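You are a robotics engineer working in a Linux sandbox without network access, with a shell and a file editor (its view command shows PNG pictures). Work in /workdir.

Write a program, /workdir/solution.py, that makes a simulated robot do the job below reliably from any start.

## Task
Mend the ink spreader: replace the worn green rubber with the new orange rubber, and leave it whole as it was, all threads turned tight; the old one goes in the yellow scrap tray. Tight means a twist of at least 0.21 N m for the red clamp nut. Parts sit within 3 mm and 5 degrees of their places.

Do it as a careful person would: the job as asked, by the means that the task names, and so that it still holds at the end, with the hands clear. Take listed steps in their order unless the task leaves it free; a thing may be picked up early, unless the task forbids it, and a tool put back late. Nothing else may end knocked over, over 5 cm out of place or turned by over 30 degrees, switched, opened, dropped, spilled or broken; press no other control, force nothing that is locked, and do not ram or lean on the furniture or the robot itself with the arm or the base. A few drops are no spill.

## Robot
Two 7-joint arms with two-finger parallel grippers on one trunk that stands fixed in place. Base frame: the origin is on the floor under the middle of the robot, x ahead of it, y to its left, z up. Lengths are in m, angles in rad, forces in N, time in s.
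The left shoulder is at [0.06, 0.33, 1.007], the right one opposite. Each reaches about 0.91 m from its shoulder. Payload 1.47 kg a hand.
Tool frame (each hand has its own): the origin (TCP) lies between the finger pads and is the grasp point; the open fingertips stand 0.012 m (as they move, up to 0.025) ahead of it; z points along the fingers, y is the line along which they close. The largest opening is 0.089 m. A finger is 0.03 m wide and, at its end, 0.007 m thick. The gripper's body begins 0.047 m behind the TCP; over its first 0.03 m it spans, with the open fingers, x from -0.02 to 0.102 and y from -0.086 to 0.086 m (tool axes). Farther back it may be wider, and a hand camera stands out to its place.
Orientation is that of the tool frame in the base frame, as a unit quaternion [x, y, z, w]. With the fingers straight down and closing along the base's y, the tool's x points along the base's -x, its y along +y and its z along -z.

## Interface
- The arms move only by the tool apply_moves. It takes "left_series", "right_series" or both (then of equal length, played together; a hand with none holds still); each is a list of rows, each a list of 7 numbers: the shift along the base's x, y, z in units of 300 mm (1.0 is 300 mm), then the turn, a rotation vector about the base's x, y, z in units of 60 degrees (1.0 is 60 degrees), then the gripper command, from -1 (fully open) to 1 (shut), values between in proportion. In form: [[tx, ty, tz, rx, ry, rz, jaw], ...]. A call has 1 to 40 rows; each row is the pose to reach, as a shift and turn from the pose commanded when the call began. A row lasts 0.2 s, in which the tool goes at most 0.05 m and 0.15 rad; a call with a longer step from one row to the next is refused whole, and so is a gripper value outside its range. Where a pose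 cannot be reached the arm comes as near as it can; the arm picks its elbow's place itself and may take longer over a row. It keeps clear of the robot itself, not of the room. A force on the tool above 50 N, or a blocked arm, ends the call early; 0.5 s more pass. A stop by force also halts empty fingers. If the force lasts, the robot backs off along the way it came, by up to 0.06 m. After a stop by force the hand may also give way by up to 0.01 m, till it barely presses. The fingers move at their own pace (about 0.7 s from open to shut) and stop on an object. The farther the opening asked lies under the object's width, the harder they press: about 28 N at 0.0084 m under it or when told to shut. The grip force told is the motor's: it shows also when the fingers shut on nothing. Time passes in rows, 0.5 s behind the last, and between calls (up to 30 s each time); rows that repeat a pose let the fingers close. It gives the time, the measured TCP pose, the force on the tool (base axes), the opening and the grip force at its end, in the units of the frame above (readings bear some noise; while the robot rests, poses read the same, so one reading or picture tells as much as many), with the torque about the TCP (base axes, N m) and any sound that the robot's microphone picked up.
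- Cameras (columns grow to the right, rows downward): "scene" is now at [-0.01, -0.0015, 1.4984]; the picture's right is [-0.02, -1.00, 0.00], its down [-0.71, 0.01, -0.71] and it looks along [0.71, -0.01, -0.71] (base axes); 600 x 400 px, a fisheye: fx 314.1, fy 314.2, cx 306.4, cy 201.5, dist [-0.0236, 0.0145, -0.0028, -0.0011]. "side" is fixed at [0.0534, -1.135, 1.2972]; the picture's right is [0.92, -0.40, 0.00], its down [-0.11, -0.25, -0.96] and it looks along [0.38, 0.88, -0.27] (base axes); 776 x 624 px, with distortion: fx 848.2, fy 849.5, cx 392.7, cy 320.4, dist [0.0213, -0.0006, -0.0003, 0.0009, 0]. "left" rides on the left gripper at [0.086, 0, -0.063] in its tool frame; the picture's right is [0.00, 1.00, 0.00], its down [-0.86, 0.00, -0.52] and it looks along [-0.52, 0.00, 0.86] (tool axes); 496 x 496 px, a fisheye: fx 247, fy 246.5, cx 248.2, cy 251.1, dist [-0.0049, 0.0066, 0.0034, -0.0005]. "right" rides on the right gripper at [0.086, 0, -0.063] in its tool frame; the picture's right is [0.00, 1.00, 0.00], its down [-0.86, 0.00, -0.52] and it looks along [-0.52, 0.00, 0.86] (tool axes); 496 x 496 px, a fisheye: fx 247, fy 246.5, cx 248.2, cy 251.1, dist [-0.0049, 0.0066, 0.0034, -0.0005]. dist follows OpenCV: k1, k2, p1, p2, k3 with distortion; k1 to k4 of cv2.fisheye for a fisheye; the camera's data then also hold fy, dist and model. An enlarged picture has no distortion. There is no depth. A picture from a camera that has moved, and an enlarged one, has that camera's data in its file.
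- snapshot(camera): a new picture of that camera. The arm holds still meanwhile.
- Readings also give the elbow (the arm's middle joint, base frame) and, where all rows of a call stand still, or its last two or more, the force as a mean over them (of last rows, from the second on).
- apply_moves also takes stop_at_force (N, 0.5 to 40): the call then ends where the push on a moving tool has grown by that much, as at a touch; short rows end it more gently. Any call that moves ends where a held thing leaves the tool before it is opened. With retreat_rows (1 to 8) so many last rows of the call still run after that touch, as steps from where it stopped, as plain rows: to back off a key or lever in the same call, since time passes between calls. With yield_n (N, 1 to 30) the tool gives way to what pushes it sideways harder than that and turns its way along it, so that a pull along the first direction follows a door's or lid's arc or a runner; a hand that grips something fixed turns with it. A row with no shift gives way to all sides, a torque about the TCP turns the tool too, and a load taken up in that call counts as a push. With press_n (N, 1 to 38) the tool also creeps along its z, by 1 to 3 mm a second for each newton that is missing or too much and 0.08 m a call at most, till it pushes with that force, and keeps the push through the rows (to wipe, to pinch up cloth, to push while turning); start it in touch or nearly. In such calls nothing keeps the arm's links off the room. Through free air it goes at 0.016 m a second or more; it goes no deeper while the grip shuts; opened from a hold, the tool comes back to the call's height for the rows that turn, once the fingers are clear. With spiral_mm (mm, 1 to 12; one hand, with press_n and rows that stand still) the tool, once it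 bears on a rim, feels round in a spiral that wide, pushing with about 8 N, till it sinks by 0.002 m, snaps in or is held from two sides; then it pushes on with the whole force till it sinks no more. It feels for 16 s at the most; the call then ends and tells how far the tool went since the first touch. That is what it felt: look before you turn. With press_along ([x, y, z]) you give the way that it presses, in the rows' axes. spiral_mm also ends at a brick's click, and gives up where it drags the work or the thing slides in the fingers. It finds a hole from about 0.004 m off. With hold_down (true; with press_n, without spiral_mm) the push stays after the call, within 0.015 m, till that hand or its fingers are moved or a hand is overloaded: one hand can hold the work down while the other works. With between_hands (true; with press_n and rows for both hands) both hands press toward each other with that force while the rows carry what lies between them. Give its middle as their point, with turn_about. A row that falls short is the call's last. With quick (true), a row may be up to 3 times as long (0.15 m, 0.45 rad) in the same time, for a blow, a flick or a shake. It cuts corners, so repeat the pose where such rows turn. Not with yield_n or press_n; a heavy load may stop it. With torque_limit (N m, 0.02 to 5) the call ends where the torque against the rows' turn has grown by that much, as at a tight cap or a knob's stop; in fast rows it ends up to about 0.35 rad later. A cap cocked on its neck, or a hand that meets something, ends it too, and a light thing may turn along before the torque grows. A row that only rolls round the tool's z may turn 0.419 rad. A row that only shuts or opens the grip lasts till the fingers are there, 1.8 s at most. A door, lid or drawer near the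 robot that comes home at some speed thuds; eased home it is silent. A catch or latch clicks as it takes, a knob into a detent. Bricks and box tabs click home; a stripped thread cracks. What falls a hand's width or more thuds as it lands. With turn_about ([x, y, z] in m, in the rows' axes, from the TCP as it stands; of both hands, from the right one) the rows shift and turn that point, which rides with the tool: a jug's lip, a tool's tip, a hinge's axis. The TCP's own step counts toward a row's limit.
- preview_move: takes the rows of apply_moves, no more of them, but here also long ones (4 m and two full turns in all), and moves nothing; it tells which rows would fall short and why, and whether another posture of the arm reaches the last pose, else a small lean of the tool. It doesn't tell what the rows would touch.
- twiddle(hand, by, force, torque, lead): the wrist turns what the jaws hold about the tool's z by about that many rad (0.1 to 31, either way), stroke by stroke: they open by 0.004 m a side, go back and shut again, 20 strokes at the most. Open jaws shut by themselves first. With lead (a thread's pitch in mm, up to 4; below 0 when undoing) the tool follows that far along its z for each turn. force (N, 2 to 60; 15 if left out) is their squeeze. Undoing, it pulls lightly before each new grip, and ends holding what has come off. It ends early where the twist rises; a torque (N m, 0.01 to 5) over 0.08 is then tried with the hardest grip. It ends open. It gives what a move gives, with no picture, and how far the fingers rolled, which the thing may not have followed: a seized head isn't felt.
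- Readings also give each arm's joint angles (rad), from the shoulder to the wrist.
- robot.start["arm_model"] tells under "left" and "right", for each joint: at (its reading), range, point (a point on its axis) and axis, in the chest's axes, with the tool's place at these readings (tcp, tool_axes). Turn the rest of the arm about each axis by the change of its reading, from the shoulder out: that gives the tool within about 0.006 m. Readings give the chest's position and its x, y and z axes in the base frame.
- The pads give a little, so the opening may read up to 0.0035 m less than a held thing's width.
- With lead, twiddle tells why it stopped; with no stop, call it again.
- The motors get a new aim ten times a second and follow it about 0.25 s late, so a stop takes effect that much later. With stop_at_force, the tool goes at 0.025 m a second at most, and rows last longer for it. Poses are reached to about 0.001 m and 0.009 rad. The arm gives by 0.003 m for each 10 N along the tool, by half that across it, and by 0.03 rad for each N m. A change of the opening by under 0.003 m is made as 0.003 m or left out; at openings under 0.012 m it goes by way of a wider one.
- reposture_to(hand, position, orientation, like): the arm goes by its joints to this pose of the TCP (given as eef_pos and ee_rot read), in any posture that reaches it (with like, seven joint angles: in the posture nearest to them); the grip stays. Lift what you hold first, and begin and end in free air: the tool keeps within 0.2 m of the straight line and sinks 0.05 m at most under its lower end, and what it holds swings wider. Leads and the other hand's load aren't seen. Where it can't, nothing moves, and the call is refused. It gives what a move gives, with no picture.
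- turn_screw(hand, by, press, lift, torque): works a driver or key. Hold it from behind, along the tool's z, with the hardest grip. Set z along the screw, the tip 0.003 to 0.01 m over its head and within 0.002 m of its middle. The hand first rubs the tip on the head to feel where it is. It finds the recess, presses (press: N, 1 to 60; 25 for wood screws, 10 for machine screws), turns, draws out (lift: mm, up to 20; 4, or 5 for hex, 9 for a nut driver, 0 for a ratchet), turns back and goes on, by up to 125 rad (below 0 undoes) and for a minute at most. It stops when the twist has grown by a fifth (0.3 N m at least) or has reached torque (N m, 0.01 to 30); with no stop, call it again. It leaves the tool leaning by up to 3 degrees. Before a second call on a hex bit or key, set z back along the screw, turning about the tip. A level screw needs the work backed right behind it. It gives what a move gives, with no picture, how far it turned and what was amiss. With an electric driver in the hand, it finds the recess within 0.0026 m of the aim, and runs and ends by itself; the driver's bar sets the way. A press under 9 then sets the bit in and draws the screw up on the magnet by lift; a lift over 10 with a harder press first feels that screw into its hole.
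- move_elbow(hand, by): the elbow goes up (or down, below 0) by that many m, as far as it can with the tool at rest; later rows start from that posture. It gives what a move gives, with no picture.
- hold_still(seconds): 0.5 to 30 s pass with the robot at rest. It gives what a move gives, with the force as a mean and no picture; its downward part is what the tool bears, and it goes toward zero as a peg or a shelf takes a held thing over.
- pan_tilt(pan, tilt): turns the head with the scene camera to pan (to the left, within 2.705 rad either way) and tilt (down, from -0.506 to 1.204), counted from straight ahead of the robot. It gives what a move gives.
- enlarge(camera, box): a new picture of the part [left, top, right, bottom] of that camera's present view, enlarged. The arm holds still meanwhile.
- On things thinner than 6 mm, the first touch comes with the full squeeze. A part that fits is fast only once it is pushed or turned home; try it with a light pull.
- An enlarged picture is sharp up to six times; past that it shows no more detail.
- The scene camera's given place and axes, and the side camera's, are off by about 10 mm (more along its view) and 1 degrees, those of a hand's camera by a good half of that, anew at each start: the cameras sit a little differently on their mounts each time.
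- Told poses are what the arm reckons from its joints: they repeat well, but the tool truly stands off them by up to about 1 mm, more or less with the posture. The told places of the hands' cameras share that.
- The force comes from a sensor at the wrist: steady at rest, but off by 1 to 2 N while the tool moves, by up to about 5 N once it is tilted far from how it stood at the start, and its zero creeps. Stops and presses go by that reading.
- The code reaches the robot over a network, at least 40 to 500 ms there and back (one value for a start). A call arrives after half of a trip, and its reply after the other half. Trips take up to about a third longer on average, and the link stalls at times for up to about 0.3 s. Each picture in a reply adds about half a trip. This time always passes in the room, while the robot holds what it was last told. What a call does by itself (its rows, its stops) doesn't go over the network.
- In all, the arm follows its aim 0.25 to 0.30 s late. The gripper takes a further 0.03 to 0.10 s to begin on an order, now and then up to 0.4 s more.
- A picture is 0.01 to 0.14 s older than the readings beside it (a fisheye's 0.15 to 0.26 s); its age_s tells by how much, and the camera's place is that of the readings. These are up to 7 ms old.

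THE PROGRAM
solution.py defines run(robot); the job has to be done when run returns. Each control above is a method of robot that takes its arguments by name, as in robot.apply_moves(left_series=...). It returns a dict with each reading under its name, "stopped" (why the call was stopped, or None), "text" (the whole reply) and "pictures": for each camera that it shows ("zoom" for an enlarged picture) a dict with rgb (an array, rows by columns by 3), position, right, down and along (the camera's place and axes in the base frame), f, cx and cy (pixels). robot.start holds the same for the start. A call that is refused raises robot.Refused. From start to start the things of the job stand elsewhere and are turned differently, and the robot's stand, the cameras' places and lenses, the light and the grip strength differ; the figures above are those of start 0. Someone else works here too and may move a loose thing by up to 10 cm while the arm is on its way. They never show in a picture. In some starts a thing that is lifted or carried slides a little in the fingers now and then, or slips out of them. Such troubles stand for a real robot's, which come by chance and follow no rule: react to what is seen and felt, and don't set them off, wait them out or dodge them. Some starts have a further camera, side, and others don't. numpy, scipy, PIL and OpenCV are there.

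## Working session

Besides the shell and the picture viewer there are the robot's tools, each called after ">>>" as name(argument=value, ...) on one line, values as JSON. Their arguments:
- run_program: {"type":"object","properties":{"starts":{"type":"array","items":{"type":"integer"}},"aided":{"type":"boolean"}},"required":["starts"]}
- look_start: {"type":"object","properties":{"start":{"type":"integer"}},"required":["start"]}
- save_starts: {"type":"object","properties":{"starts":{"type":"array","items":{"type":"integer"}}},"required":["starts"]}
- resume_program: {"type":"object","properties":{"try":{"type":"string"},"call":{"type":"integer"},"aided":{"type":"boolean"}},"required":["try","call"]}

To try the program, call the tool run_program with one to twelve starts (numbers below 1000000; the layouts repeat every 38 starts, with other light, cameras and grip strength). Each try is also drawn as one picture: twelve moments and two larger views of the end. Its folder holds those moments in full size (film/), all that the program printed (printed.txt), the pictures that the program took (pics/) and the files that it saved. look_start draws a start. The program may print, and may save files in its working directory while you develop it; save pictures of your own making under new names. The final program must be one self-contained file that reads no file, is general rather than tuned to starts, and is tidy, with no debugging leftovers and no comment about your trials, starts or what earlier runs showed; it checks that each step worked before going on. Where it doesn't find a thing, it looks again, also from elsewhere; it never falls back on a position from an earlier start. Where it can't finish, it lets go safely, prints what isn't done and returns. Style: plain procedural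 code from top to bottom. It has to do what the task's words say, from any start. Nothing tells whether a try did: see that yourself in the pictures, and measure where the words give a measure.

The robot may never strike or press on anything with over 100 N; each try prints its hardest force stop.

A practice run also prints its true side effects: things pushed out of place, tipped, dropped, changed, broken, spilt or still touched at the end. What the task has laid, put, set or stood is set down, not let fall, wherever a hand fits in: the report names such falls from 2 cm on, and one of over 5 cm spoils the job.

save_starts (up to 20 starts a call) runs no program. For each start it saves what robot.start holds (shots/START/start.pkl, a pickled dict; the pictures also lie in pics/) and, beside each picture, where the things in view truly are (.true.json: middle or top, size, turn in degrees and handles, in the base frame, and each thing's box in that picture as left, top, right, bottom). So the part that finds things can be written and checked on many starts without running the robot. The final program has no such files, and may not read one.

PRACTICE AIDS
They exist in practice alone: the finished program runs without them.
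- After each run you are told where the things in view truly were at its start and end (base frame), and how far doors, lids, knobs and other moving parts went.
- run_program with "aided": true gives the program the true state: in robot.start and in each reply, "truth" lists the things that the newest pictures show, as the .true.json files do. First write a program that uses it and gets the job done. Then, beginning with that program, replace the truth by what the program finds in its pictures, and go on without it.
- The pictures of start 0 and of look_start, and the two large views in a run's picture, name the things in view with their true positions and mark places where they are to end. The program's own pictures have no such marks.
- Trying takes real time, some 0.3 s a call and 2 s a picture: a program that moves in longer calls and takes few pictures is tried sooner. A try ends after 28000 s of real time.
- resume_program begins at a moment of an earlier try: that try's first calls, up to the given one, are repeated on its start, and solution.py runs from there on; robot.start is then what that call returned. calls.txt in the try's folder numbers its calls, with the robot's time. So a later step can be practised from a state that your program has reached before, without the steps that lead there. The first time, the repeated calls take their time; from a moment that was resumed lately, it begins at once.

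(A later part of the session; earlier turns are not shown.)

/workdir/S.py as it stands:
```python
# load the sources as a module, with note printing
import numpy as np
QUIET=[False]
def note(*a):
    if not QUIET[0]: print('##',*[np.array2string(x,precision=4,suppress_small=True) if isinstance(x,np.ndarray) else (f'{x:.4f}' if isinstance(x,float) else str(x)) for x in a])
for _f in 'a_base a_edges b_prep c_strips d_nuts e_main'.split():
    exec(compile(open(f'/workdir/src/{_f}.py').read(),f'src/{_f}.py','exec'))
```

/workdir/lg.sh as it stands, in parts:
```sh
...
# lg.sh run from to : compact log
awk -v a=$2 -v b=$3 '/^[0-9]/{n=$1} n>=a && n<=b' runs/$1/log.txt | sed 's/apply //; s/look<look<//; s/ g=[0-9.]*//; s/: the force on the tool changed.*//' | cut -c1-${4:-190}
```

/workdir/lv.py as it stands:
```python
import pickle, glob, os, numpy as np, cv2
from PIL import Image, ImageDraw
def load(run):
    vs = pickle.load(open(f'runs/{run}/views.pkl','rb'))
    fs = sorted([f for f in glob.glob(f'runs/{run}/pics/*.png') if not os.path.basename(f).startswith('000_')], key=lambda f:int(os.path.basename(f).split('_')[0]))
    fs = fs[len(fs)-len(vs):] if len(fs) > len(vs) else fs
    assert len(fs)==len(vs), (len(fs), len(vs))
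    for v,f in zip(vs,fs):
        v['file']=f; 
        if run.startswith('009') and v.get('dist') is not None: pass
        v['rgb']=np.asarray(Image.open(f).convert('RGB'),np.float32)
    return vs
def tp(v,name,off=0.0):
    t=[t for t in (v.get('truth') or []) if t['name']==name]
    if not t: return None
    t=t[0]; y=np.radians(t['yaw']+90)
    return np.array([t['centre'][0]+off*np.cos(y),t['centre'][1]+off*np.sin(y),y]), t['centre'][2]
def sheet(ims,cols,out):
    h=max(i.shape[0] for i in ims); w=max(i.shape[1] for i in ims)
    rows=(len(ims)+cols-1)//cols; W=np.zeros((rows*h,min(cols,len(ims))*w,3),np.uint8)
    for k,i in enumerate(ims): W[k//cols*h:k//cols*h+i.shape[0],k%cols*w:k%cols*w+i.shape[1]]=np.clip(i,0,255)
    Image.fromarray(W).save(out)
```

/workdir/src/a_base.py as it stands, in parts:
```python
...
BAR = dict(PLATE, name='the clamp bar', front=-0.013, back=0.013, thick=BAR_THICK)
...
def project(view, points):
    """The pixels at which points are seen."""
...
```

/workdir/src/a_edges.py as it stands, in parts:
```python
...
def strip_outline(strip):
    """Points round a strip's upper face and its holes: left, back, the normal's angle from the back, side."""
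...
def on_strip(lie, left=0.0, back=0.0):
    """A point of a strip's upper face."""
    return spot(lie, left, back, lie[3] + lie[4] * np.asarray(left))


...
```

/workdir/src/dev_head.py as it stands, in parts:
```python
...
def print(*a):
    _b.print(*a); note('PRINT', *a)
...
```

```bash
cd /workdir; sed -n '/STEP take the clamp bar off/,$p' runs/020_start761/log.txt | sed 's/apply //; s/look<look<//; s/ g=[0-9.]*//; s/: the force on the tool changed.*//' | cut -c1-250 | head -120
```

```text
## STEP take the clamp bar off 286 554.4000
287 travel<locate_holder<take_bar_off r t=555.3 p=[0.6651, -0.0368, 0.938] yaw=-89.1 pit=0.2 F=[-0.3, -0.3, -0.1] T=[0.03, -0.07, 0.01] w=0.048 q7=-0.731
288 travel<locate_holder<take_bar_off r t=556.8 p=[0.6042, 0.0075, 0.9678] yaw=-89.1 pit=0.2 F=[-0.2, -0.3, 0.1] T=[0.04, -0.05, 0.01] w=0.0649 q7=-0.553
289 snaps locate_holder pic83
      truth: holder [0.639, 0.049, 0.868] -89/0; bar [0.603, 0.048, 0.871] -88/0; nut [0.666, -0.036, 0.856] -91/0; old [0.594, 0.048, 0.862] -88/0
## holder [0.6025 0.0477 0.0698] 0.8618 [0.6024 0.0473 0.0424] [1.     0.8472 1.     0.9722 0.6667 0.6667]
290 travel<locate_strip<take_strip r t=559.7 p=[0.6032, 0.0073, 0.9733] yaw=-87.2 pit=0.2 F=[-0.2, -0.2, -0.3] T=[0.02, -0.04, 0.0] w=0.0649 q7=-0.588
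291 snaps locate_strip pic84
## see the clamp bar 0.8329 [0.6024 0.0475 0.0421 0.874  0.0001] [1.     0.8194 1.     1.     0.5417 0.75  ]
292 travel<take_hold<take_strip r t=561.5 p=[0.6041, -0.02, 0.9153] yaw=-87.2 pit=0.2 F=[-0.2, -0.2, -0.2] T=[0.03, -0.04, 0.01] w=0.04 q7=-0.552
293 hold_ rest<take_hold<take_strip r t=562.7 p=[0.6042, -0.02, 0.9155] yaw=-87.2 pit=0.2 F=[-0.1, -0.1, 0.0] T=[0.02, -0.03, 0.01] w=0.04 q7=-0.552
294 take_hold<take_strip<take_bar_off r t=565.0 p=[0.604, -0.0198, 0.8907] yaw=-87.2 pit=0.1 F=[0.0, 0.0, 1.4] T=[-0.02, -0.01, 0.02] w=0.04 q7=-0.539 !! stopped in row 7 (right hand)
295 set_jaws<take_hold<take_strip r t=566.1 p=[0.6043, -0.0198, 0.8921] yaw=-87.2 pit=0.2 F=[0.4, 0.3, 2.5] T=[-0.12, -0.07, 0.0] w=0.026 q7=-0.539
296 snaps grip_shift pic85
      truth: holder [0.638, 0.049, 0.868] -88/0; bar [0.601, 0.048, 0.871] -87/0; old [0.592, 0.048, 0.862] -87/0
## grip [ 1.4842 -1.6318 14.1977  1.6941 -0.2268] [0.7778 0.7222    nan 1.        nan 0.625 ]
297 take_strip<take_bar_off r t=567.6 p=[0.6046, -0.0205, 0.897] yaw=-87.2 pit=-0.1 F=[-0.2, 0.0, -1.0] T=[-0.08, -0.05, 0.01] w=0.026 q7=-0.543
298 hold_ rest<pull<take_strip r t=568.8 p=[0.6046, -0.0205, 0.8972] yaw=-87.2 pit=0.0 F=[-0.2, 0.1, -1.2] T=[-0.1, -0.08, -0.02] w=0.026 q7=-0.543
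299 take_strip<take_bar_off r t=570.7 p=[0.6048, -0.0206, 0.92] yaw=-87.2 pit=0.3 F=[0.1, -0.1, -1.2] T=[-0.09, -0.02, 0.01] w=0.026 q7=-0.557
300 hold_ rest<pull<take_strip r t=571.9 p=[0.6045, -0.0203, 0.9196] yaw=-87.2 pit=0.3 F=[-0.1, -0.2, -1.6] T=[-0.05, -0.04, 0.01] w=0.026 q7=-0.557
301 snaps grip_shift pic86
      truth: bar [0.602, 0.047, 0.899] -87/0; old [0.592, 0.047, 0.862] -87/0
## grip [ 0.7999 -1.9047 16.8211  1.1455 -4.8872] [0.7917 0.7917    nan 1.        nan 0.7917]
302 carry_strip<take_strip<take_bar_off r t=573.5 p=[0.6046, -0.0196, 0.9213] yaw=-87.7 pit=0.6 F=[-0.5, 0.2, -1.4] T=[-0.1, -0.09, 0.02] w=0.026 q7=-0.548
303 carry_strip<set_strip_down<take_bar_off r t=574.5 p=[0.6538, -0.0182, 0.9204] yaw=-87.7 pit=0.6 F=[-0.5, 0.2, -1.6] T=[-0.09, -0.08, 0.02] w=0.026 q7=-0.7 !! right hand out of reach, approached as far as the arm can: row 2 (row 2: joint 1 at its 
## PRINT Trouble: the right hand cannot get to its place.
304 let_go r t=575.5 p=[0.6542, -0.0199, 0.9225] yaw=-88.4 pit=0.5 F=[-0.1, 0.1, -1.4] T=[-0.1, -0.05, 0.02] w=0.026 q7=-0.686
305 let_go r t=577.0 p=[0.6056, -0.0216, 0.9228] yaw=-87.7 pit=0.3 F=[-0.2, 0.0, -1.0] T=[-0.06, -0.05, 0.01] w=0.026 q7=-0.538
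306 lower_to_touch<let_go r t=579.4 p=[0.606, -0.0218, 0.9038] yaw=-87.9 pit=0.4 F=[-0.2, -0.1, -1.3] T=[-0.07, -0.06, 0.02] w=0.026 q7=-0.525 !! stopped in row 9 (right hand)
307 lower_to_touch<let_go r t=580.9 p=[0.6059, -0.0211, 0.9006] yaw=-87.8 pit=0.9 F=[-0.4, -0.5, 1.0] T=[0.2, -0.04, 0.04] w=0.026 q7=-0.525 !! stopped in row 4 (right hand)
308 lower_to_touch<let_go r t=582.0 p=[0.6058, -0.0215, 0.9003] yaw=-87.8 pit=1.0 F=[-0.2, 0.3, 0.6] T=[0.0, -0.06, 0.0] w=0.026 q7=-0.525 !! stopped in row 2 (right hand)
## touch 0.0096
309 set_jaws<release<let_go r t=583.1 p=[0.6059, -0.0214, 0.9004] yaw=-87.7 pit=0.5 F=[-0.3, 0.1, -0.2] T=[-0.01, -0.06, 0.01] w=0.0416 q7=-0.525
310 release<let_go r t=584.2 p=[0.6058, -0.0219, 0.9404] yaw=-87.7 pit=0.5 F=[-0.4, 0.1, -0.1] T=[-0.01, -0.06, 0.02] w=0.0416 q7=-0.55
311 travel<locate_strip<take_strip r t=585.1 p=[0.6051, -0.0215, 0.945] yaw=-87.7 pit=0.5 F=[-0.1, 0.2, 0.0] T=[-0.03, -0.04, 0.01] w=0.0416 q7=-0.55
312 travel<locate_strip<take_strip r t=586.4 p=[0.6039, 0.0064, 0.9796] yaw=-87.9 pit=0.2 F=[-0.2, 0.0, 0.0] T=[-0.01, -0.04, 0.0] w=0.0649 q7=-0.576
313 snaps locate_strip pic87
      truth: holder [0.638, 0.048, 0.868] -87/0; bar [0.602, 0.047, 0.871] -88/0; old [0.592, 0.046, 0.862] -87/0
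## see the clamp bar 0.8417 [ 0.6015  0.0462  0.0535  0.8741 -0.0001] [1.     0.8333 1.     1.     0.7917 0.75  ]
314 travel<take_hold<take_strip r t=588.3 p=[0.6055, -0.0227, 0.9219] yaw=-87.2 pit=0.2 F=[-0.3, 0.1, -0.1] T=[-0.02, -0.05, 0.03] w=0.0396 q7=-0.548
315 hold_ rest<take_hold<take_strip r t=589.4 p=[0.6056, -0.0227, 0.9221] yaw=-87.2 pit=0.2 F=[-0.6, 0.3, 0.0] T=[-0.05, -0.1, 0.03] w=0.0396 q7=-0.548
316 take_hold<take_strip<take_bar_off r t=591.5 p=[0.6054, -0.0226, 0.8924] yaw=-87.2 pit=0.1 F=[-0.1, 0.3, 0.2] T=[-0.05, -0.03, 0.01] w=0.0396 q7=-0.529
317 set_jaws<take_hold<take_strip r t=592.6 p=[0.6054, -0.0229, 0.8926] yaw=-87.2 pit=0.2 F=[-0.4, -0.1, 0.6] T=[0.02, -0.06, 0.02] w=0.026 q7=-0.529
318 snaps grip_shift pic88
      truth: bar [0.602, 0.047, 0.871] -87/0
## grip [ 2.3648  0.0058  6.4346  2.2011 -4.4595] [0.7639 0.7083    nan 1.        nan 0.75  ]
319 take_strip<take_bar_off r t=594.0 p=[0.6054, -0.0224, 0.8988] yaw=-87.2 pit=-0.0 F=[-0.2, -0.1, -1.2] T=[-0.07, -0.04, 0.01] w=0.026 q7=-0.532
320 hold_ rest<pull<take_strip r t=595.2 p=[0.6055, -0.0224, 0.8987] yaw=-87.2 pit=-0.0 F=[-0.2, -0.1, -1.4] T=[-0.07, -0.05, 0.01] w=0.026 q7=-0.532
321 take_strip<take_bar_off r t=597.1 p=[0.6052, -0.0228, 0.9209] yaw=-87.2 pit=-0.0 F=[-0.1, 0.1, -1.2] T=[-0.09, -0.04, 0.01] w=0.026 q7=-0.545
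322 hold_ rest<pull<take_strip r t=598.2 p=[0.6053, -0.023, 0.9212] yaw=-87.2 pit=-0.0 F=[-0.1, 0.0, -1.4] T=[-0.08, -0.04, 0.01] w=0.026 q7=-0.545
323 snaps grip_shift pic89
      truth: bar [0.602, 0.047, 0.9] -87/0
## grip [ 1.8014 -0.1177  6.9287  1.5291 -7.4779] [0.7778 0.7639    nan 1.        nan 0.9583]
324 carry_strip<take_strip<take_bar_off r t=599.8 p=[0.6054, -0.0244, 0.9208] yaw=-87.9 pit=0.4 F=[0.0, -0.1, -1.4] T=[-0.07, -0.01, 0.01] w=0.026 q7=-0.534
325 carry_strip<set_strip_down<take_bar_off r t=601.1 p=[0.6565, -0.0216, 0.9215] yaw=-88.2 pit=0.2 F=[-0.5, -0.2, -1.6] T=[-0.04, -0.07, 0.01] w=0.026 q7=-0.689 !! right hand out of reach, approached as far as the arm can: row 3 (row 3: joint 1 at i
## PRINT Trouble: the right hand cannot get to its place.
326 let_go r t=602.0 p=[0.656, -0.0213, 0.9221] yaw=-88.2 pit=0.6 F=[-0.3, 0.0, -1.4] T=[-0.09, -0.06, 0.02] w=0.026 q7=-0.696
327 let_go r t=603.5 p=[0.6044, -0.0219, 0.9221] yaw=-87.4 pit=0.3 F=[-0.3, 0.2, -1.6] T=[-0.1, -0.08, 0.01] w=0.026 q7=-0.545
328 lower_to_touch<let_go r t=606.1 p=[0.6051, -0.0214, 0.9006] yaw=-87.4 pit=0.3 F=[0.1, 0.2, 0.0] T=[-0.11, -0.05, 0.02] w=0.026 q7=-0.536 !! stopped in row 10 (right hand)
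329 lower_to_touch<let_go r t=607.4 p=[0.605, -0.0214, 0.9006] yaw=-87.4 pit=0.3 F=[-0.3, 0.1, 0.1] T=[-0.08, -0.08, 0.02] w=0.026 q7=-0.536 !! stopped in row 3 (right hand)
## touch 0.0083
330 set_jaws<release<let_go r t=608.7 p=[0.605, -0.0214, 0.9006] yaw=-87.4 pit=0.3 F=[-0.3, 0.0, -0.1] T=[-0.01, -0.06, 0.02] w=0.0416 q7=-0.536
331 release<let_go r t=609.6 p=[0.6046, -0.0218, 0.9393] yaw=-87.6 pit=0.3 F=[-0.2, -0.1, -0.5] T=[-0.02, -0.05, 0.01] w=0.0416 q7=-0.557
332 travel<locate_strip<take_strip r t=610.5 p=[0.6045, -0.0215, 0.9448] yaw=-87.4 pit=0.3 F=[-0.4, 0.1, -0.6] T=[-0.02, -0.08, 0.01] w=0.0416 q7=-0.562
333 travel<locate_strip<take_strip r t=611.8 p=[0.603, 0.0057, 0.9789] yaw=-87.6 pit=0.3 F=[-0.5, 0.1, -0.2] T=[-0.02, -0.09, 0.01] w=0.0649 q7=-0.585
334 snaps locate_strip pic90
      truth: holder [0.638, 0.049, 0.868] -87/0; bar [0.602, 0.049, 0.879] -87/0
## see the clamp bar 0.7961 [0.601  0.0501 0.0582 0.8758 0.0009] [0.9167 0.7917 1.     0.3056 0.375  0.2083]
## see the clamp bar 0.7843 [0.6011 0.0481 0.059  0.8778 0.0339] [0.9306 0.8611 1.     0.3611 0.375  0.5417]
## see the clamp bar 0.7817 [0.602  0.0487 0.0663 0.8648 0.1447] [0.1528 0.3611 1.     0.0833 0.625  0.4583]
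## see the clamp bar 0.7846 [0.6011 0.0482 0.059  0.8777 0.0334] [0.9306 0.8611 1.     0.3889 0.3333 0.5   ]
## see the clamp bar 0.7417 [ 0.601   0.0481  0.0578  0.8844 -0.0159] [1.     1.     1.     0.2222 1.     0.875 ]
335 travel<survey<locate_strip r t=618.6 p=[0.5392, -0.1801, 1.0998] yaw=-8.9 pit=0.0 F=[-0.5, 0.1, -0.2] T=[-0.01, -0.09, 0.01] w=0.0889 q7=-1.967
336 snaps survey pic91
## see the clamp bar 0.8142 [0.6027 0.0535 0.0611 0.8741 0.0088] [0.5556 0.5    0.75   0.5    0.5417 0.75  ]
337 travel<locate_strip<take_strip r t=620.9 p=[0.6038, 0.0099, 0.9806] yaw=-85.8 pit=0.2 F=[-0.1, 0.0, -0.2] T=[0.0, -0.03, 0.02] w=0.0649 q7=-0.623 !! right hand out of reach, approached as far as the arm can: row 6 (row 6: joint 1 at its end (1 is
338 snaps locate_strip pic92
## see the clamp bar 0.7931 [0.6017 0.0499 0.0553 0.8749 0.0005] [0.8333 0.6528 1.     0.     0.4167 0.25  ]
## see the clamp bar 0.7841 [0.6018 0.048  0.0561 0.8788 0.0223] [0.9583 0.7917 1.     0.1389 0.4167 0.5417]
## see the clamp bar 0.7848 [0.6049 0.0128 0.0557 0.8561 0.2054] [0.0417 0.2917 0.4167 0.0556 0.3333 0.9583]
## see the clamp bar 0.7863 [0.6018 0.0479 0.0564 0.8793 0.0213] [0.9722 0.875  1.     0.1389 0.4583 0.5833]
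## see the clamp bar 0.7569 [ 0.6017  0.0477  0.0555  0.8851 -0.0192] [1.     1.     1.     0.3889 0.875  0.7917]
339 travel<survey<locate_strip r t=627.6 p=[0.5391, -0.1842, 1.1017] yaw=-7.8 pit=0.4 F=[-0.2, 0.1, -0.2] T=[-0.02, -0.03, 0.01] w=0.0889 q7=-2.009
340 snaps survey pic93
## see the clamp bar 0.8224 [0.6028 0.0542 0.0588 0.8742 0.0038] [0.5556 0.4722 0.5833 0.2222 0.5833 0.5833]
## see the clamp bar 0.8060 [ 0.5939  0.0433  0.0343  0.8916 -0.0416] [0.8889 0.8194 0.8889 1.     0.75   0.7917]
341 travel<locate_strip<take_strip r t=632.2 p=[0.5933, -0.0003, 0.9985] yaw=-87.4 pit=0.4 F=[-0.3, 0.0, -0.4] T=[-0.01, -0.06, 0.01] w=0.0649 q7=-0.579
342 snaps locate_strip pic94
## see the clamp bar 0.7401 [ 0.6017  0.0463  0.0558  0.8905 -0.0235] [1.     0.9722 1.     0.6389 0.875  0.6667]
343 travel<take_hold<take_strip r t=634.0 p=[0.6041, -0.0254, 0.9423] yaw=-86.1 pit=0.3 F=[-0.2, 0.3, -0.3] T=[-0.04, -0.04, 0.01] w=0.0396 q7=-0.592
344 hold_ rest<take_hold<take_strip r t=635.2 p=[0.6042, -0.0255, 0.9422] yaw=-86.1 pit=0.3 F=[-0.2, 0.2, -0.2] T=[-0.04, -0.03, 0.0] w=0.0396 q7=-0.592
345 take_hold<take_strip<take_bar_off r t=637.3 p=[0.6041, -0.0259, 0.9119] yaw=-86.0 pit=0.3 F=[-0.3, -0.1, -0.2] T=[0.01, -0.06, 0.01] w=0.0396 q7=-0.574
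346 set_jaws<take_hold<take_strip r t=638.6 p=[0.6043, -0.0257, 0.9118] yaw=-86.0 pit=0.3 F=[-0.2, 0.2, -0.2] T=[-0.04, -0.04, 0.01] w=0.0 q7=-0.576
## PRINT Trouble: the clamp bar was not gripped.
347 set_jaws<release<let_go r t=640.0 p=[0.6045, -0.0256, 0.9119] yaw=-86.1 pit=-0.1 F=[-0.2, 0.1, -0.1] T=[-0.02, -0.04, 0.01] w=0.0161 q7=-0.581
348 release<let_go r t=640.9 p=[0.6041, -0.0253, 0.9403] yaw=-86.1 pit=-0.1 F=[0.0, -0.1, -0.4] T=[-0.01, -0.02, 0.02] w=0.0161 q7=-0.599
349 travel<locate_strip<take_strip r t=641.8 p=[0.6043, -0.0253, 0.945] yaw=-86.0 pit=-0.2 F=[-0.2, 0.2, -0.2] T=[-0.03, -0.03, 0.01] w=0.0161 q7=-0.604
350 travel<locate_strip<take_strip r t=643.9 p=[0.6031, 0.0048, 0.9959] yaw=-86.8 pit=0.2 F=[0.0, 0.0, -0.2] T=[-0.01, -0.02, 0.02] w=0.0649 q7=-0.62
351 snaps locate_strip pic95
## see the clamp bar 0.7601 [ 0.6013  0.0463  0.058   0.8904 -0.0227] [0.9861 0.9722 1.     0.7778 0.7083 0.4583]
352 travel<take_hold<take_strip r t=645.7 p=[0.6046, -0.0215, 0.9408] yaw=-86.8 pit=0.2 F=[-0.1, 0.0, -0.2] T=[0.0, -0.03, 0.02] w=0.0396 q7=-0.576
353 hold_ rest<take_hold<take_strip r t=646.9 p=[0.6046, -0.0214, 0.9408] yaw=-86.8 pit=0.2 F=[-0.3, 0.0, 0.1] T=[-0.01, -0.06, 0.02] w=0.0396 q7=-0.576
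354 take_hold<take_strip<take_bar_off r t=649.0 p=[0.6052, -0.0216, 0.9099] yaw=-86.8 pit=0.2 F=[-0.2, -0.1, -0.2] T=[0.01, -0.04, 0.02] w=0.0396 q7=-0.56
355 set_jaws<take_hold<take_strip r t=650.3 p=[0.6051, -0.0215, 0.9109] yaw=-86.8 pit=0.2 F=[-0.4, 0.4, 0.4] T=[-0.03, -0.02, 0.01] w=0.0 q7=-0.56
## PRINT Trouble: the clamp bar was not gripped.
356 set_jaws<release<let_go r t=651.2 p=[0.6047, -0.0207, 0.9107] yaw=-86.6 pit=-0.3 F=[-0.2, 0.0, 0.0] T=[0.01, -0.05, 0.03] w=0.0161 q7=-0.56
357 release<let_go r t=652.1 p=[0.6056, -0.0217, 0.9391] yaw=-86.7 pit=-0.3 F=[-0.3, -0.2, -1.0] T=[0.02, -0.05, 0.02] w=0.0161 q7=-0.583
358 travel<locate_strip<take_strip r t=653.0 p=[0.6049, -0.0211, 0.9444] yaw=-86.6 pit=-0.2 F=[-0.2, 0.1, -0.3] T=[-0.02, -0.03, 0.0] w=0.0161 q7=-0.586
359 travel<locate_strip<take_strip r t=654.1 p=[0.6038, 0.0033, 0.9898] yaw=-86.8 pit=-0.1 F=[0.2, 0.0, -0.4] T=[0.0, 0.0, 0.01] w=0.0651 q7=-0.621 !! right hand out of reach, approached as far as the arm can: row 2 (row 2: joint 1 at its end (1 is a
360 snaps locate_strip pic96
      truth: old [0.593, 0.047, 0.862] -87/0
## see the clamp bar 0.7622 [ 0.6014  0.0473  0.0605  0.8883 -0.0176] [0.9861 0.9722 1.     0.6944 0.9167 0.4167]
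361 travel<take_hold<take_strip r t=656.0 p=[0.6051, -0.0235, 0.932] yaw=-86.7 pit=0.0 F=[0.0, 0.0, -0.1] T=[0.0, -0.02, 0.02] w=0.04 q7=-0.581
362 hold_ rest<take_hold<take_strip r t=657.1 p=[0.6052, -0.0234, 0.9321] yaw=-86.7 pit=0.0 F=[-0.3, -0.1, 0.0] T=[0.01, -0.07, 0.01] w=0.04 q7=-0.581
363 take_hold<take_strip<take_bar_off r t=659.2 p=[0.6056, -0.0235, 0.9016] yaw=-86.7 pit=-0.1 F=[0.0, 0.4, 0.2] T=[-0.06, -0.03, 0.01] w=0.04 q7=-0.565
364 set_jaws<take_hold<take_strip r t=660.3 p=[0.6056, -0.0234, 0.9016] yaw=-86.7 pit=0.0 F=[0.1, 0.4, -0.1] T=[-0.02, -0.04, 0.0] w=0.026 q7=-0.564
365 snaps grip_shift pic97
## grip [-3.1732 -0.2135  2.9857 -3.3545  4.543 ] [0.75   0.75      nan 0.5278    nan 0.6667]
366 take_strip<take_bar_off r t=661.9 p=[0.6055, -0.0236, 0.9096] yaw=-86.7 pit=-0.2 F=[0.0, 0.3, -1.3] T=[-0.13, -0.04, 0.01] w=0.026 q7=-0.569
367 hold_ rest<pull<take_strip r t=663.0 p=[0.6054, -0.0236, 0.9091] yaw=-86.7 pit=-0.2 F=[-0.3, 0.3, -1.1] T=[-0.14, -0.08, 0.02] w=0.026 q7=-0.569
```

View /workdir/runs/020_start761/film.png

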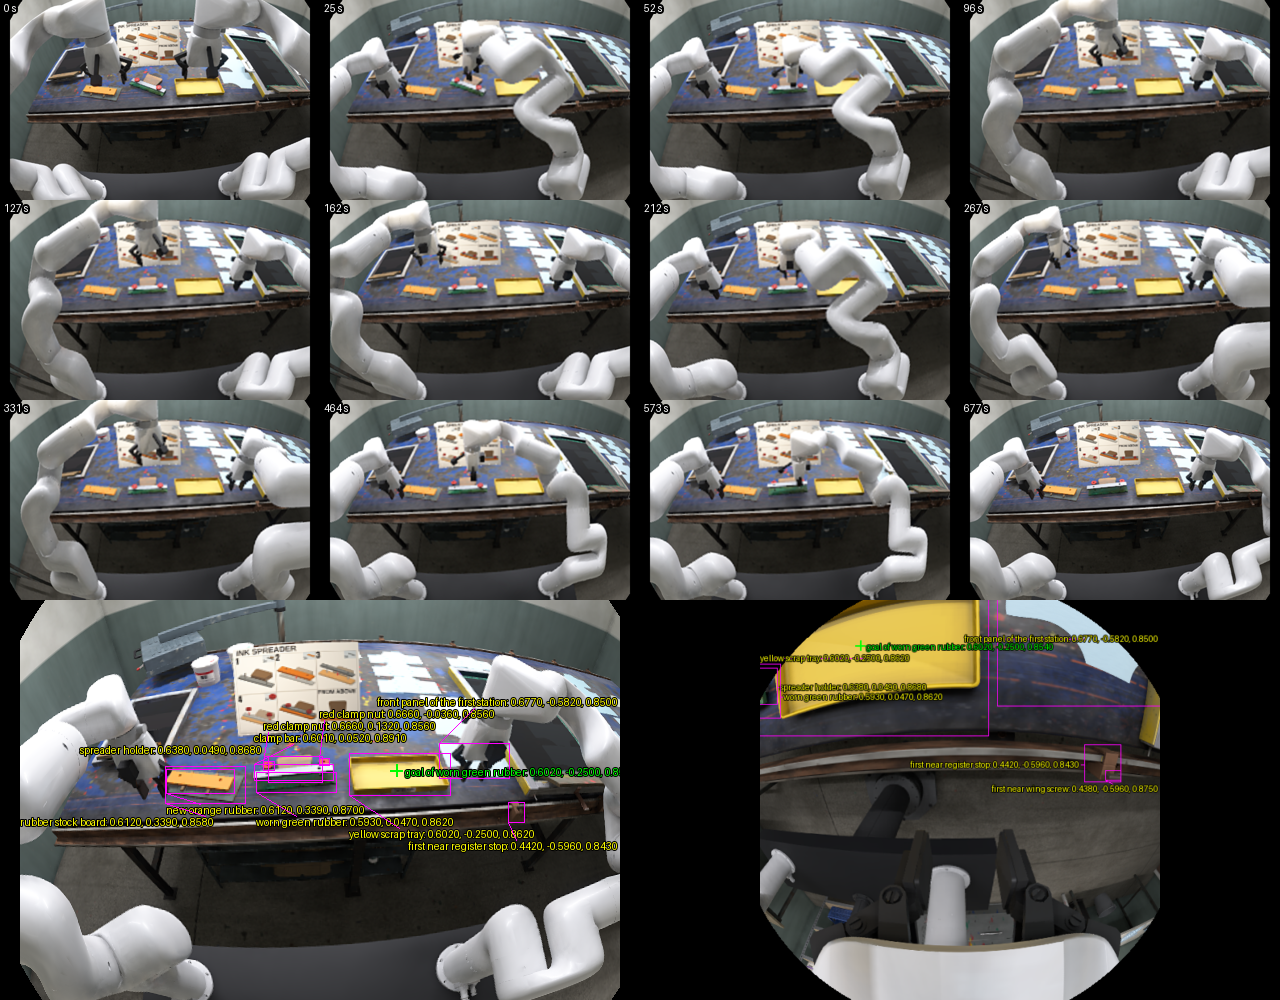

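```bash
cd /workdir; grep -c '!!.*out of reach' runs/0{18,19,20}*/log.txt; grep -h 'out of reach' runs/020_start761/log.txt | sed 's/ F=.*q7/ q7/' | cut -c1-260 | head -30; head -5 runs/020_start761/calls.txt | cut -c1-300; python3 - <<'E'
import pickle,glob,numpy as np
s=pickle.load(open('/workdir/shots/0/start.pkl','rb'))
for h in ('left','right'):
    print(h,[ (j['range']) for j in s['arm_model'][h]['joints']] if 'joints' in s['arm_model'][h] else s['arm_model'][h])
for r in ('761','763'):
  for f in sorted(glob.glob(f'/workdir/runs/020_start{r}/state*.pkl')):
    k,l,rr,j=pickle.load(open(f,'rb'))
    print(r,k,[ (np.round(h['reply'][h['name']+'_eef_pos'],2).tolist(),np.round(h['reply'][h['name']+'_joint angles'],2).tolist()) for h in (l,rr)])
E
```

```text
runs/018_start38/log.txt:0
runs/018_start54/log.txt:0
runs/018_start62/log.txt:0
runs/018_start72/log.txt:0
runs/019_start768/log.txt:0
runs/019_start776/log.txt:0
runs/019_start781/log.txt:0
runs/019_start794/log.txt:0
runs/020_start761/log.txt:5
runs/020_start763/log.txt:0
runs/020_start764/log.txt:0
runs/020_start767/log.txt:0
runs/020_start770/log.txt:0
runs/020_start773/log.txt:0
runs/020_start779/log.txt:0
runs/020_start780/log.txt:0
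runs/020_start784/log.txt:0
runs/020_start789/log.txt:0
runs/020_start792/log.txt:1
runs/020_start797/log.txt:0
286 apply release<take_nut_off r t=554.4 p=[0.6648, -0.0365, 0.9333] yaw=-89.1 pit=0.2 q7=-0.724 !! right hand out of reach, approached as far as the arm can: row 2 (row 2: joint 1 at its end (1 is at the shoul
303 apply carry_strip<set_strip_down<take_bar_off r t=574.5 p=[0.6538, -0.0182, 0.9204] yaw=-87.7 pit=0.6 q7=-0.7 !! right hand out of reach, approached as far as the arm can: row 2 (row 2: joint 1 at its end (1 is at the shoul
325 apply carry_strip<set_strip_down<take_bar_off r t=601.1 p=[0.6565, -0.0216, 0.9215] yaw=-88.2 pit=0.2 q7=-0.689 !! right hand out of reach, approached as far as the arm can: row 3 (row 3: joint 1 at its end (1 is at the shoul
337 apply travel<locate_strip<take_strip r t=620.9 p=[0.6038, 0.0099, 0.9806] yaw=-85.8 pit=0.2 q7=-0.623 !! right hand out of reach, approached as far as the arm can: row 6 (row 6: joint 1 at its end (1 is at the shoul
359 apply travel<locate_strip<take_strip r t=654.1 p=[0.6038, 0.0033, 0.9898] yaw=-86.8 pit=-0.1 q7=-0.621 !! right hand out of reach, approached as far as the arm can: row 2 (row 2: joint 1 at its end (1 is at the shoul
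1 2.0 s apply_moves
2 4.3 s apply_moves
3 6.4 s apply_moves
4 6.5 s snapshot
5 9.8 s apply_moves
left {'at': [1.33762, -0.4866, -0.55973, 1.8867, -0.2522, 1.6736, -2.3363], 'range': [[-3.05433, 3.05433], [-2.02458, 2.05949], [-3.05433, 3.05433], [-0.05236, 3.15905], [-3.05433, 3.05433], [-1.65806, 3.10669], [-3.05433, 3.05433]], 'point': [[0.06, 0.33, 0.0], [0.06, 0.33, 0.0], [0.0283, 0.4633, 0.259], [0.0646, 0.4315, 0.2798], [0.3092, 0.2047, 0.3894], [0.3092, 0.2047, 0.3894], [0.3618, 0.1499, 0.2924]], 'axis': [[0.0, 0.0, -1.0], [0.9729, 0.231, 0.0], [0.108, -0.4549, -0.884], [0.716, 0.6524, -0.2483], [-0.6891, 0.7174, -0.1021], [0.7212, 0.6927, -0.0001], [0.0004, -0.0003, 1.0]], 'slides': [False, False, False, False, False, False, False], 'tcp': [0.3618, 0.1499, 0.1426], 'tool_axes': [[-1.0, 0.0002, 0.0004], [0.0002, 1.0, 0.0003], [-0.0004, 0.0003, -1.0]]}
right {'at': [1.17705, -0.57439, -0.45361, 1.9333, -0.24138, 1.72945, -2.3918], 'range': [[-3.05433, 3.05433], [-2.02458, 2.05949], [-3.05433, 3.05433], [-0.05236, 3.15905], [-3.05433, 3.05433], [-1.65806, 3.10669], [-3.05433, 3.05433]], 'point': [[0.06, -0.33, 0.0], [0.06, -0.33, 0.0], [-0.0011, -0.477, 0.246], [0.0354, -0.4493, 0.2716], [0.287, -0.2408, 0.4003], [0.287, -0.2408, 0.4003], [0.3425, -0.1888, 0.3034]], 'axis': [[0.0, 0.0, 1.0], [-0.9235, 0.3837, 0.0], [-0.2085, -0.5018, 0.8395], [-0.689, 0.6846, 0.2381], [0.723, 0.6724, 0.1589], [-0.6813, 0.732, 0.0022], [-0.0008, 0.0022, -1.0]], 'slides': [False, False, False, False, False, False, False], 'tcp': [0.3424, -0.1885, 0.1536], 'tool_axes': [[-1.0, 0.0002, 0.0008], [0.0002, 1.0, 0.0022], [-0.0008, 0.0022, -1.0]]}
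761 0 [([0.44, 0.37, 1.03], [0.1, -0.33, -0.18, 2.19, -0.06, 1.28, -0.05]), ([0.54, -0.18, 1.1], [0.89, 0.11, -0.64, 1.55, 0.07, 1.5, -2.74])]
761 1 [([0.44, 0.37, 1.03], [0.1, -0.33, -0.18, 2.19, -0.06, 1.28, -0.05]), ([0.59, 0.01, 1.0], [1.17, 0.87, -1.18, 1.1, 0.78, 1.61, 1.96])]
761 2 [([0.44, 0.37, 1.03], [0.1, -0.33, -0.18, 2.19, -0.06, 1.28, -0.05]), ([0.6, 0.01, 0.97], [0.92, 0.7, -0.62, 1.13, 0.39, 1.42, -1.21])]
761 3 [([0.44, 0.37, 1.03], [0.1, -0.33, -0.18, 2.19, -0.06, 1.28, -0.05]), ([0.61, 0.02, 0.94], [0.94, 0.73, -0.62, 1.18, 0.4, 1.35, -1.21])]
761 4 [([0.6, 0.1, 1.0], [0.58, 0.39, -0.22, 1.44, 0.09, 1.31, 2.1]), ([0.44, -0.37, 1.03], [0.9, -0.52, -0.82, 2.17, -0.38, 1.36, 0.24])]
761 5 [([0.6, 0.08, 0.94], [0.02, 0.52, 0.54, 1.48, -0.28, 1.23, -0.98]), ([0.44, -0.37, 1.03], [0.9, -0.52, -0.82, 2.17, -0.38, 1.36, 0.24])]
761 6 [([0.61, 0.12, 0.94], [0.14, 0.42, 0.28, 1.58, -0.12, 1.15, 2.06]), ([0.44, -0.37, 1.03], [2.14, 0.48, -2.4, 2.18, 0.32, 1.33, -0.4])]
761 7 [([0.67, 0.13, 0.94], [-0.11, 0.71, 0.67, 1.25, -0.43, 1.33, -1.04]), ([0.44, -0.37, 1.03], [2.14, 0.48, -2.4, 2.18, 0.32, 1.33, -0.4])]
761 8 [([0.44, 0.37, 1.03], [-0.62, -0.36, 0.44, 2.18, 0.16, 1.3, -0.25]), ([0.66, -0.04, 0.93], [3.06, -1.24, -1.6, 0.92, -1.28, 1.74, -0.72])]
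763 0 [([0.44, 0.37, 1.03], [0.13, -0.33, -0.2, 2.19, -0.06, 1.28, -0.04]), ([0.6, -0.1, 1.07], [0.88, 0.49, -0.71, 1.19, 0.31, 1.56, -2.41])]
763 1 [([0.44, 0.37, 1.03], [0.13, -0.33, -0.2, 2.19, -0.06, 1.28, -0.04]), ([0.63, 0.03, 1.0], [0.89, 1.04, -1.12, 0.64, 0.91, 1.76, 2.06])]
763 2 [([0.44, 0.37, 1.03], [0.13, -0.33, -0.2, 2.19, -0.06, 1.28, -0.04]), ([0.6, 0.02, 0.98], [1.08, 0.8, -0.9, 1.11, 0.6, 1.48, -1.28])]
763 3 [([0.44, 0.37, 1.03], [0.13, -0.33, -0.2, 2.19, -0.06, 1.28, -0.04]), ([0.6, 0.02, 0.94], [1.09, 0.83, -0.89, 1.16, 0.62, 1.42, -1.28])]
763 4 [([0.6, 0.11, 1.0], [0.58, 0.36, -0.23, 1.48, 0.09, 1.3, 2.09]), ([0.44, -0.37, 1.03], [1.88, 0.61, -2.23, 2.17, 0.48, 1.4, -0.54])]
763 5 [([0.6, 0.09, 0.95], [0.27, 0.44, 0.18, 1.52, -0.09, 1.19, -1.1]), ([0.44, -0.37, 1.03], [1.88, 0.61, -2.23, 2.17, 0.48, 1.4, -0.54])]
763 6 [([0.6, 0.13, 0.94], [0.38, 0.37, -0.03, 1.64, 0.02, 1.12, 1.95]), ([0.44, -0.37, 1.03], [1.97, 0.56, -2.29, 2.17, 0.42, 1.37, -0.49])]
763 7 [([0.66, 0.14, 0.94], [0.09, 0.6, 0.3, 1.31, -0.18, 1.26, -1.17]), ([0.44, -0.37, 1.03], [1.97, 0.56, -2.29, 2.17, 0.42, 1.37, -0.49])]
763 8 [([0.44, 0.37, 1.03], [-0.18, -0.33, 0.06, 2.19, 0.03, 1.28, -0.13]), ([0.66, -0.03, 0.94], [0.83, 0.9, -0.75, 0.96, 0.57, 1.46, -1.35])]
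763 9 [([0.44, 0.37, 1.03], [-0.18, -0.33, 0.06, 2.19, 0.03, 1.28, -0.13]), ([0.66, -0.01, 0.94], [0.83, 0.9, -0.74, 0.95, 0.61, 1.44, -1.34])]
763 10 [([0.44, 0.37, 1.03], [-0.18, -0.33, 0.06, 2.19, 0.03, 1.28, -0.13]), ([0.6, -0.29, 1.04], [0.87, 0.35, -0.97, 1.55, 0.29, 1.4, -1.7])]
763 11 [([0.6, 0.1, 0.97], [0.36, 0.4, 0.06, 1.5, -0.02, 1.25, -1.13]), ([0.44, -0.37, 1.03], [0.82, -0.48, -0.76, 2.18, -0.34, 1.34, 0.2])]
763 12 [([0.6, 0.1, 0.98], [0.33, 0.39, 0.1, 1.5, -0.04, 1.25, -1.12]), ([0.44, -0.37, 1.03], [0.82, -0.48, -0.76, 2.18, -0.34, 1.34, 0.2])]
763 13 [([0.6, 0.13, 0.94], [0.04, 0.39, 0.38, 1.64, -0.15, 1.14, -2.76]), ([0.44, -0.37, 1.03], [0.82, -0.48, -0.76, 2.18, -0.34, 1.34, 0.2])]
763 14 [([0.44, 0.37, 1.03], [-0.25, -0.33, 0.12, 2.19, 0.04, 1.28, -0.14]), ([0.6, -0.02, 0.94], [1.27, 0.94, -1.27, 1.32, 0.88, 1.48, 2.78])]
763 15 [([0.6, 0.13, 0.95], [0.18, 0.38, 0.21, 1.61, -0.09, 1.16, -1.2]), ([0.44, -0.37, 1.03], [0.86, -0.5, -0.78, 2.18, -0.35, 1.35, 0.21])]
763 16 [([0.44, 0.37, 1.03], [-0.08, -0.32, -0.02, 2.18, -0.01, 1.28, -0.09]), ([0.64, 0.02, 0.97], [0.8, 0.91, -0.64, 0.76, 0.49, 1.57, -0.66])]
```

```bash
cd /workdir; cat > t19.py <<'E'
import S; from S import *
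from lv import *
vs=load('020_start761')
ims=[]
for k,lie in ((90,[0.601,0.0481,0.0578,0.8844,-0.0159]),(92,[0.6017,0.0477,0.0555,0.8851,-0.0192]),(94,[0.6017,0.0463,0.0558,0.8905,-0.0235]),(96,[0.6014,0.0473,0.0605,0.8883,-0.0176])):
    v=vs[k]; print([ (t['name'],t['centre'],t['tilt'],t.get('foot_top_z')) for t in v['truth'] if t['name']=='clamp bar'])
    l,b,n,s=strip_outline(BAR); px=project(v,on_strip(np.array(lie),l,b))
    x0,y0=np.maximum(px.min(0)-25,0).astype(int); x1,y1=(px.max(0)+25).astype(int)
    im=cv2.resize(v['rgb'][y0:y1,x0:x1],None,fx=3,fy=3,interpolation=cv2.INTER_CUBIC).copy()
    for p in px[::3]: cv2.circle(im,tuple(((p-[x0,y0]+.5)*3).astype(int).tolist()),1,(255,0,255),-1)
    ims.append(im)
sheet(ims,4,'viz/a.png')
E
python3 t19.py
```

```text
[('clamp bar', [0.602, 0.049, 0.879], 0, [0.875, 0.883])]
[('clamp bar', [0.602, 0.049, 0.879], 0, [0.875, 0.883])]
[('clamp bar', [0.602, 0.049, 0.879], 0, [0.875, 0.883])]
[('clamp bar', [0.602, 0.049, 0.879], 0, [0.875, 0.883])]
```

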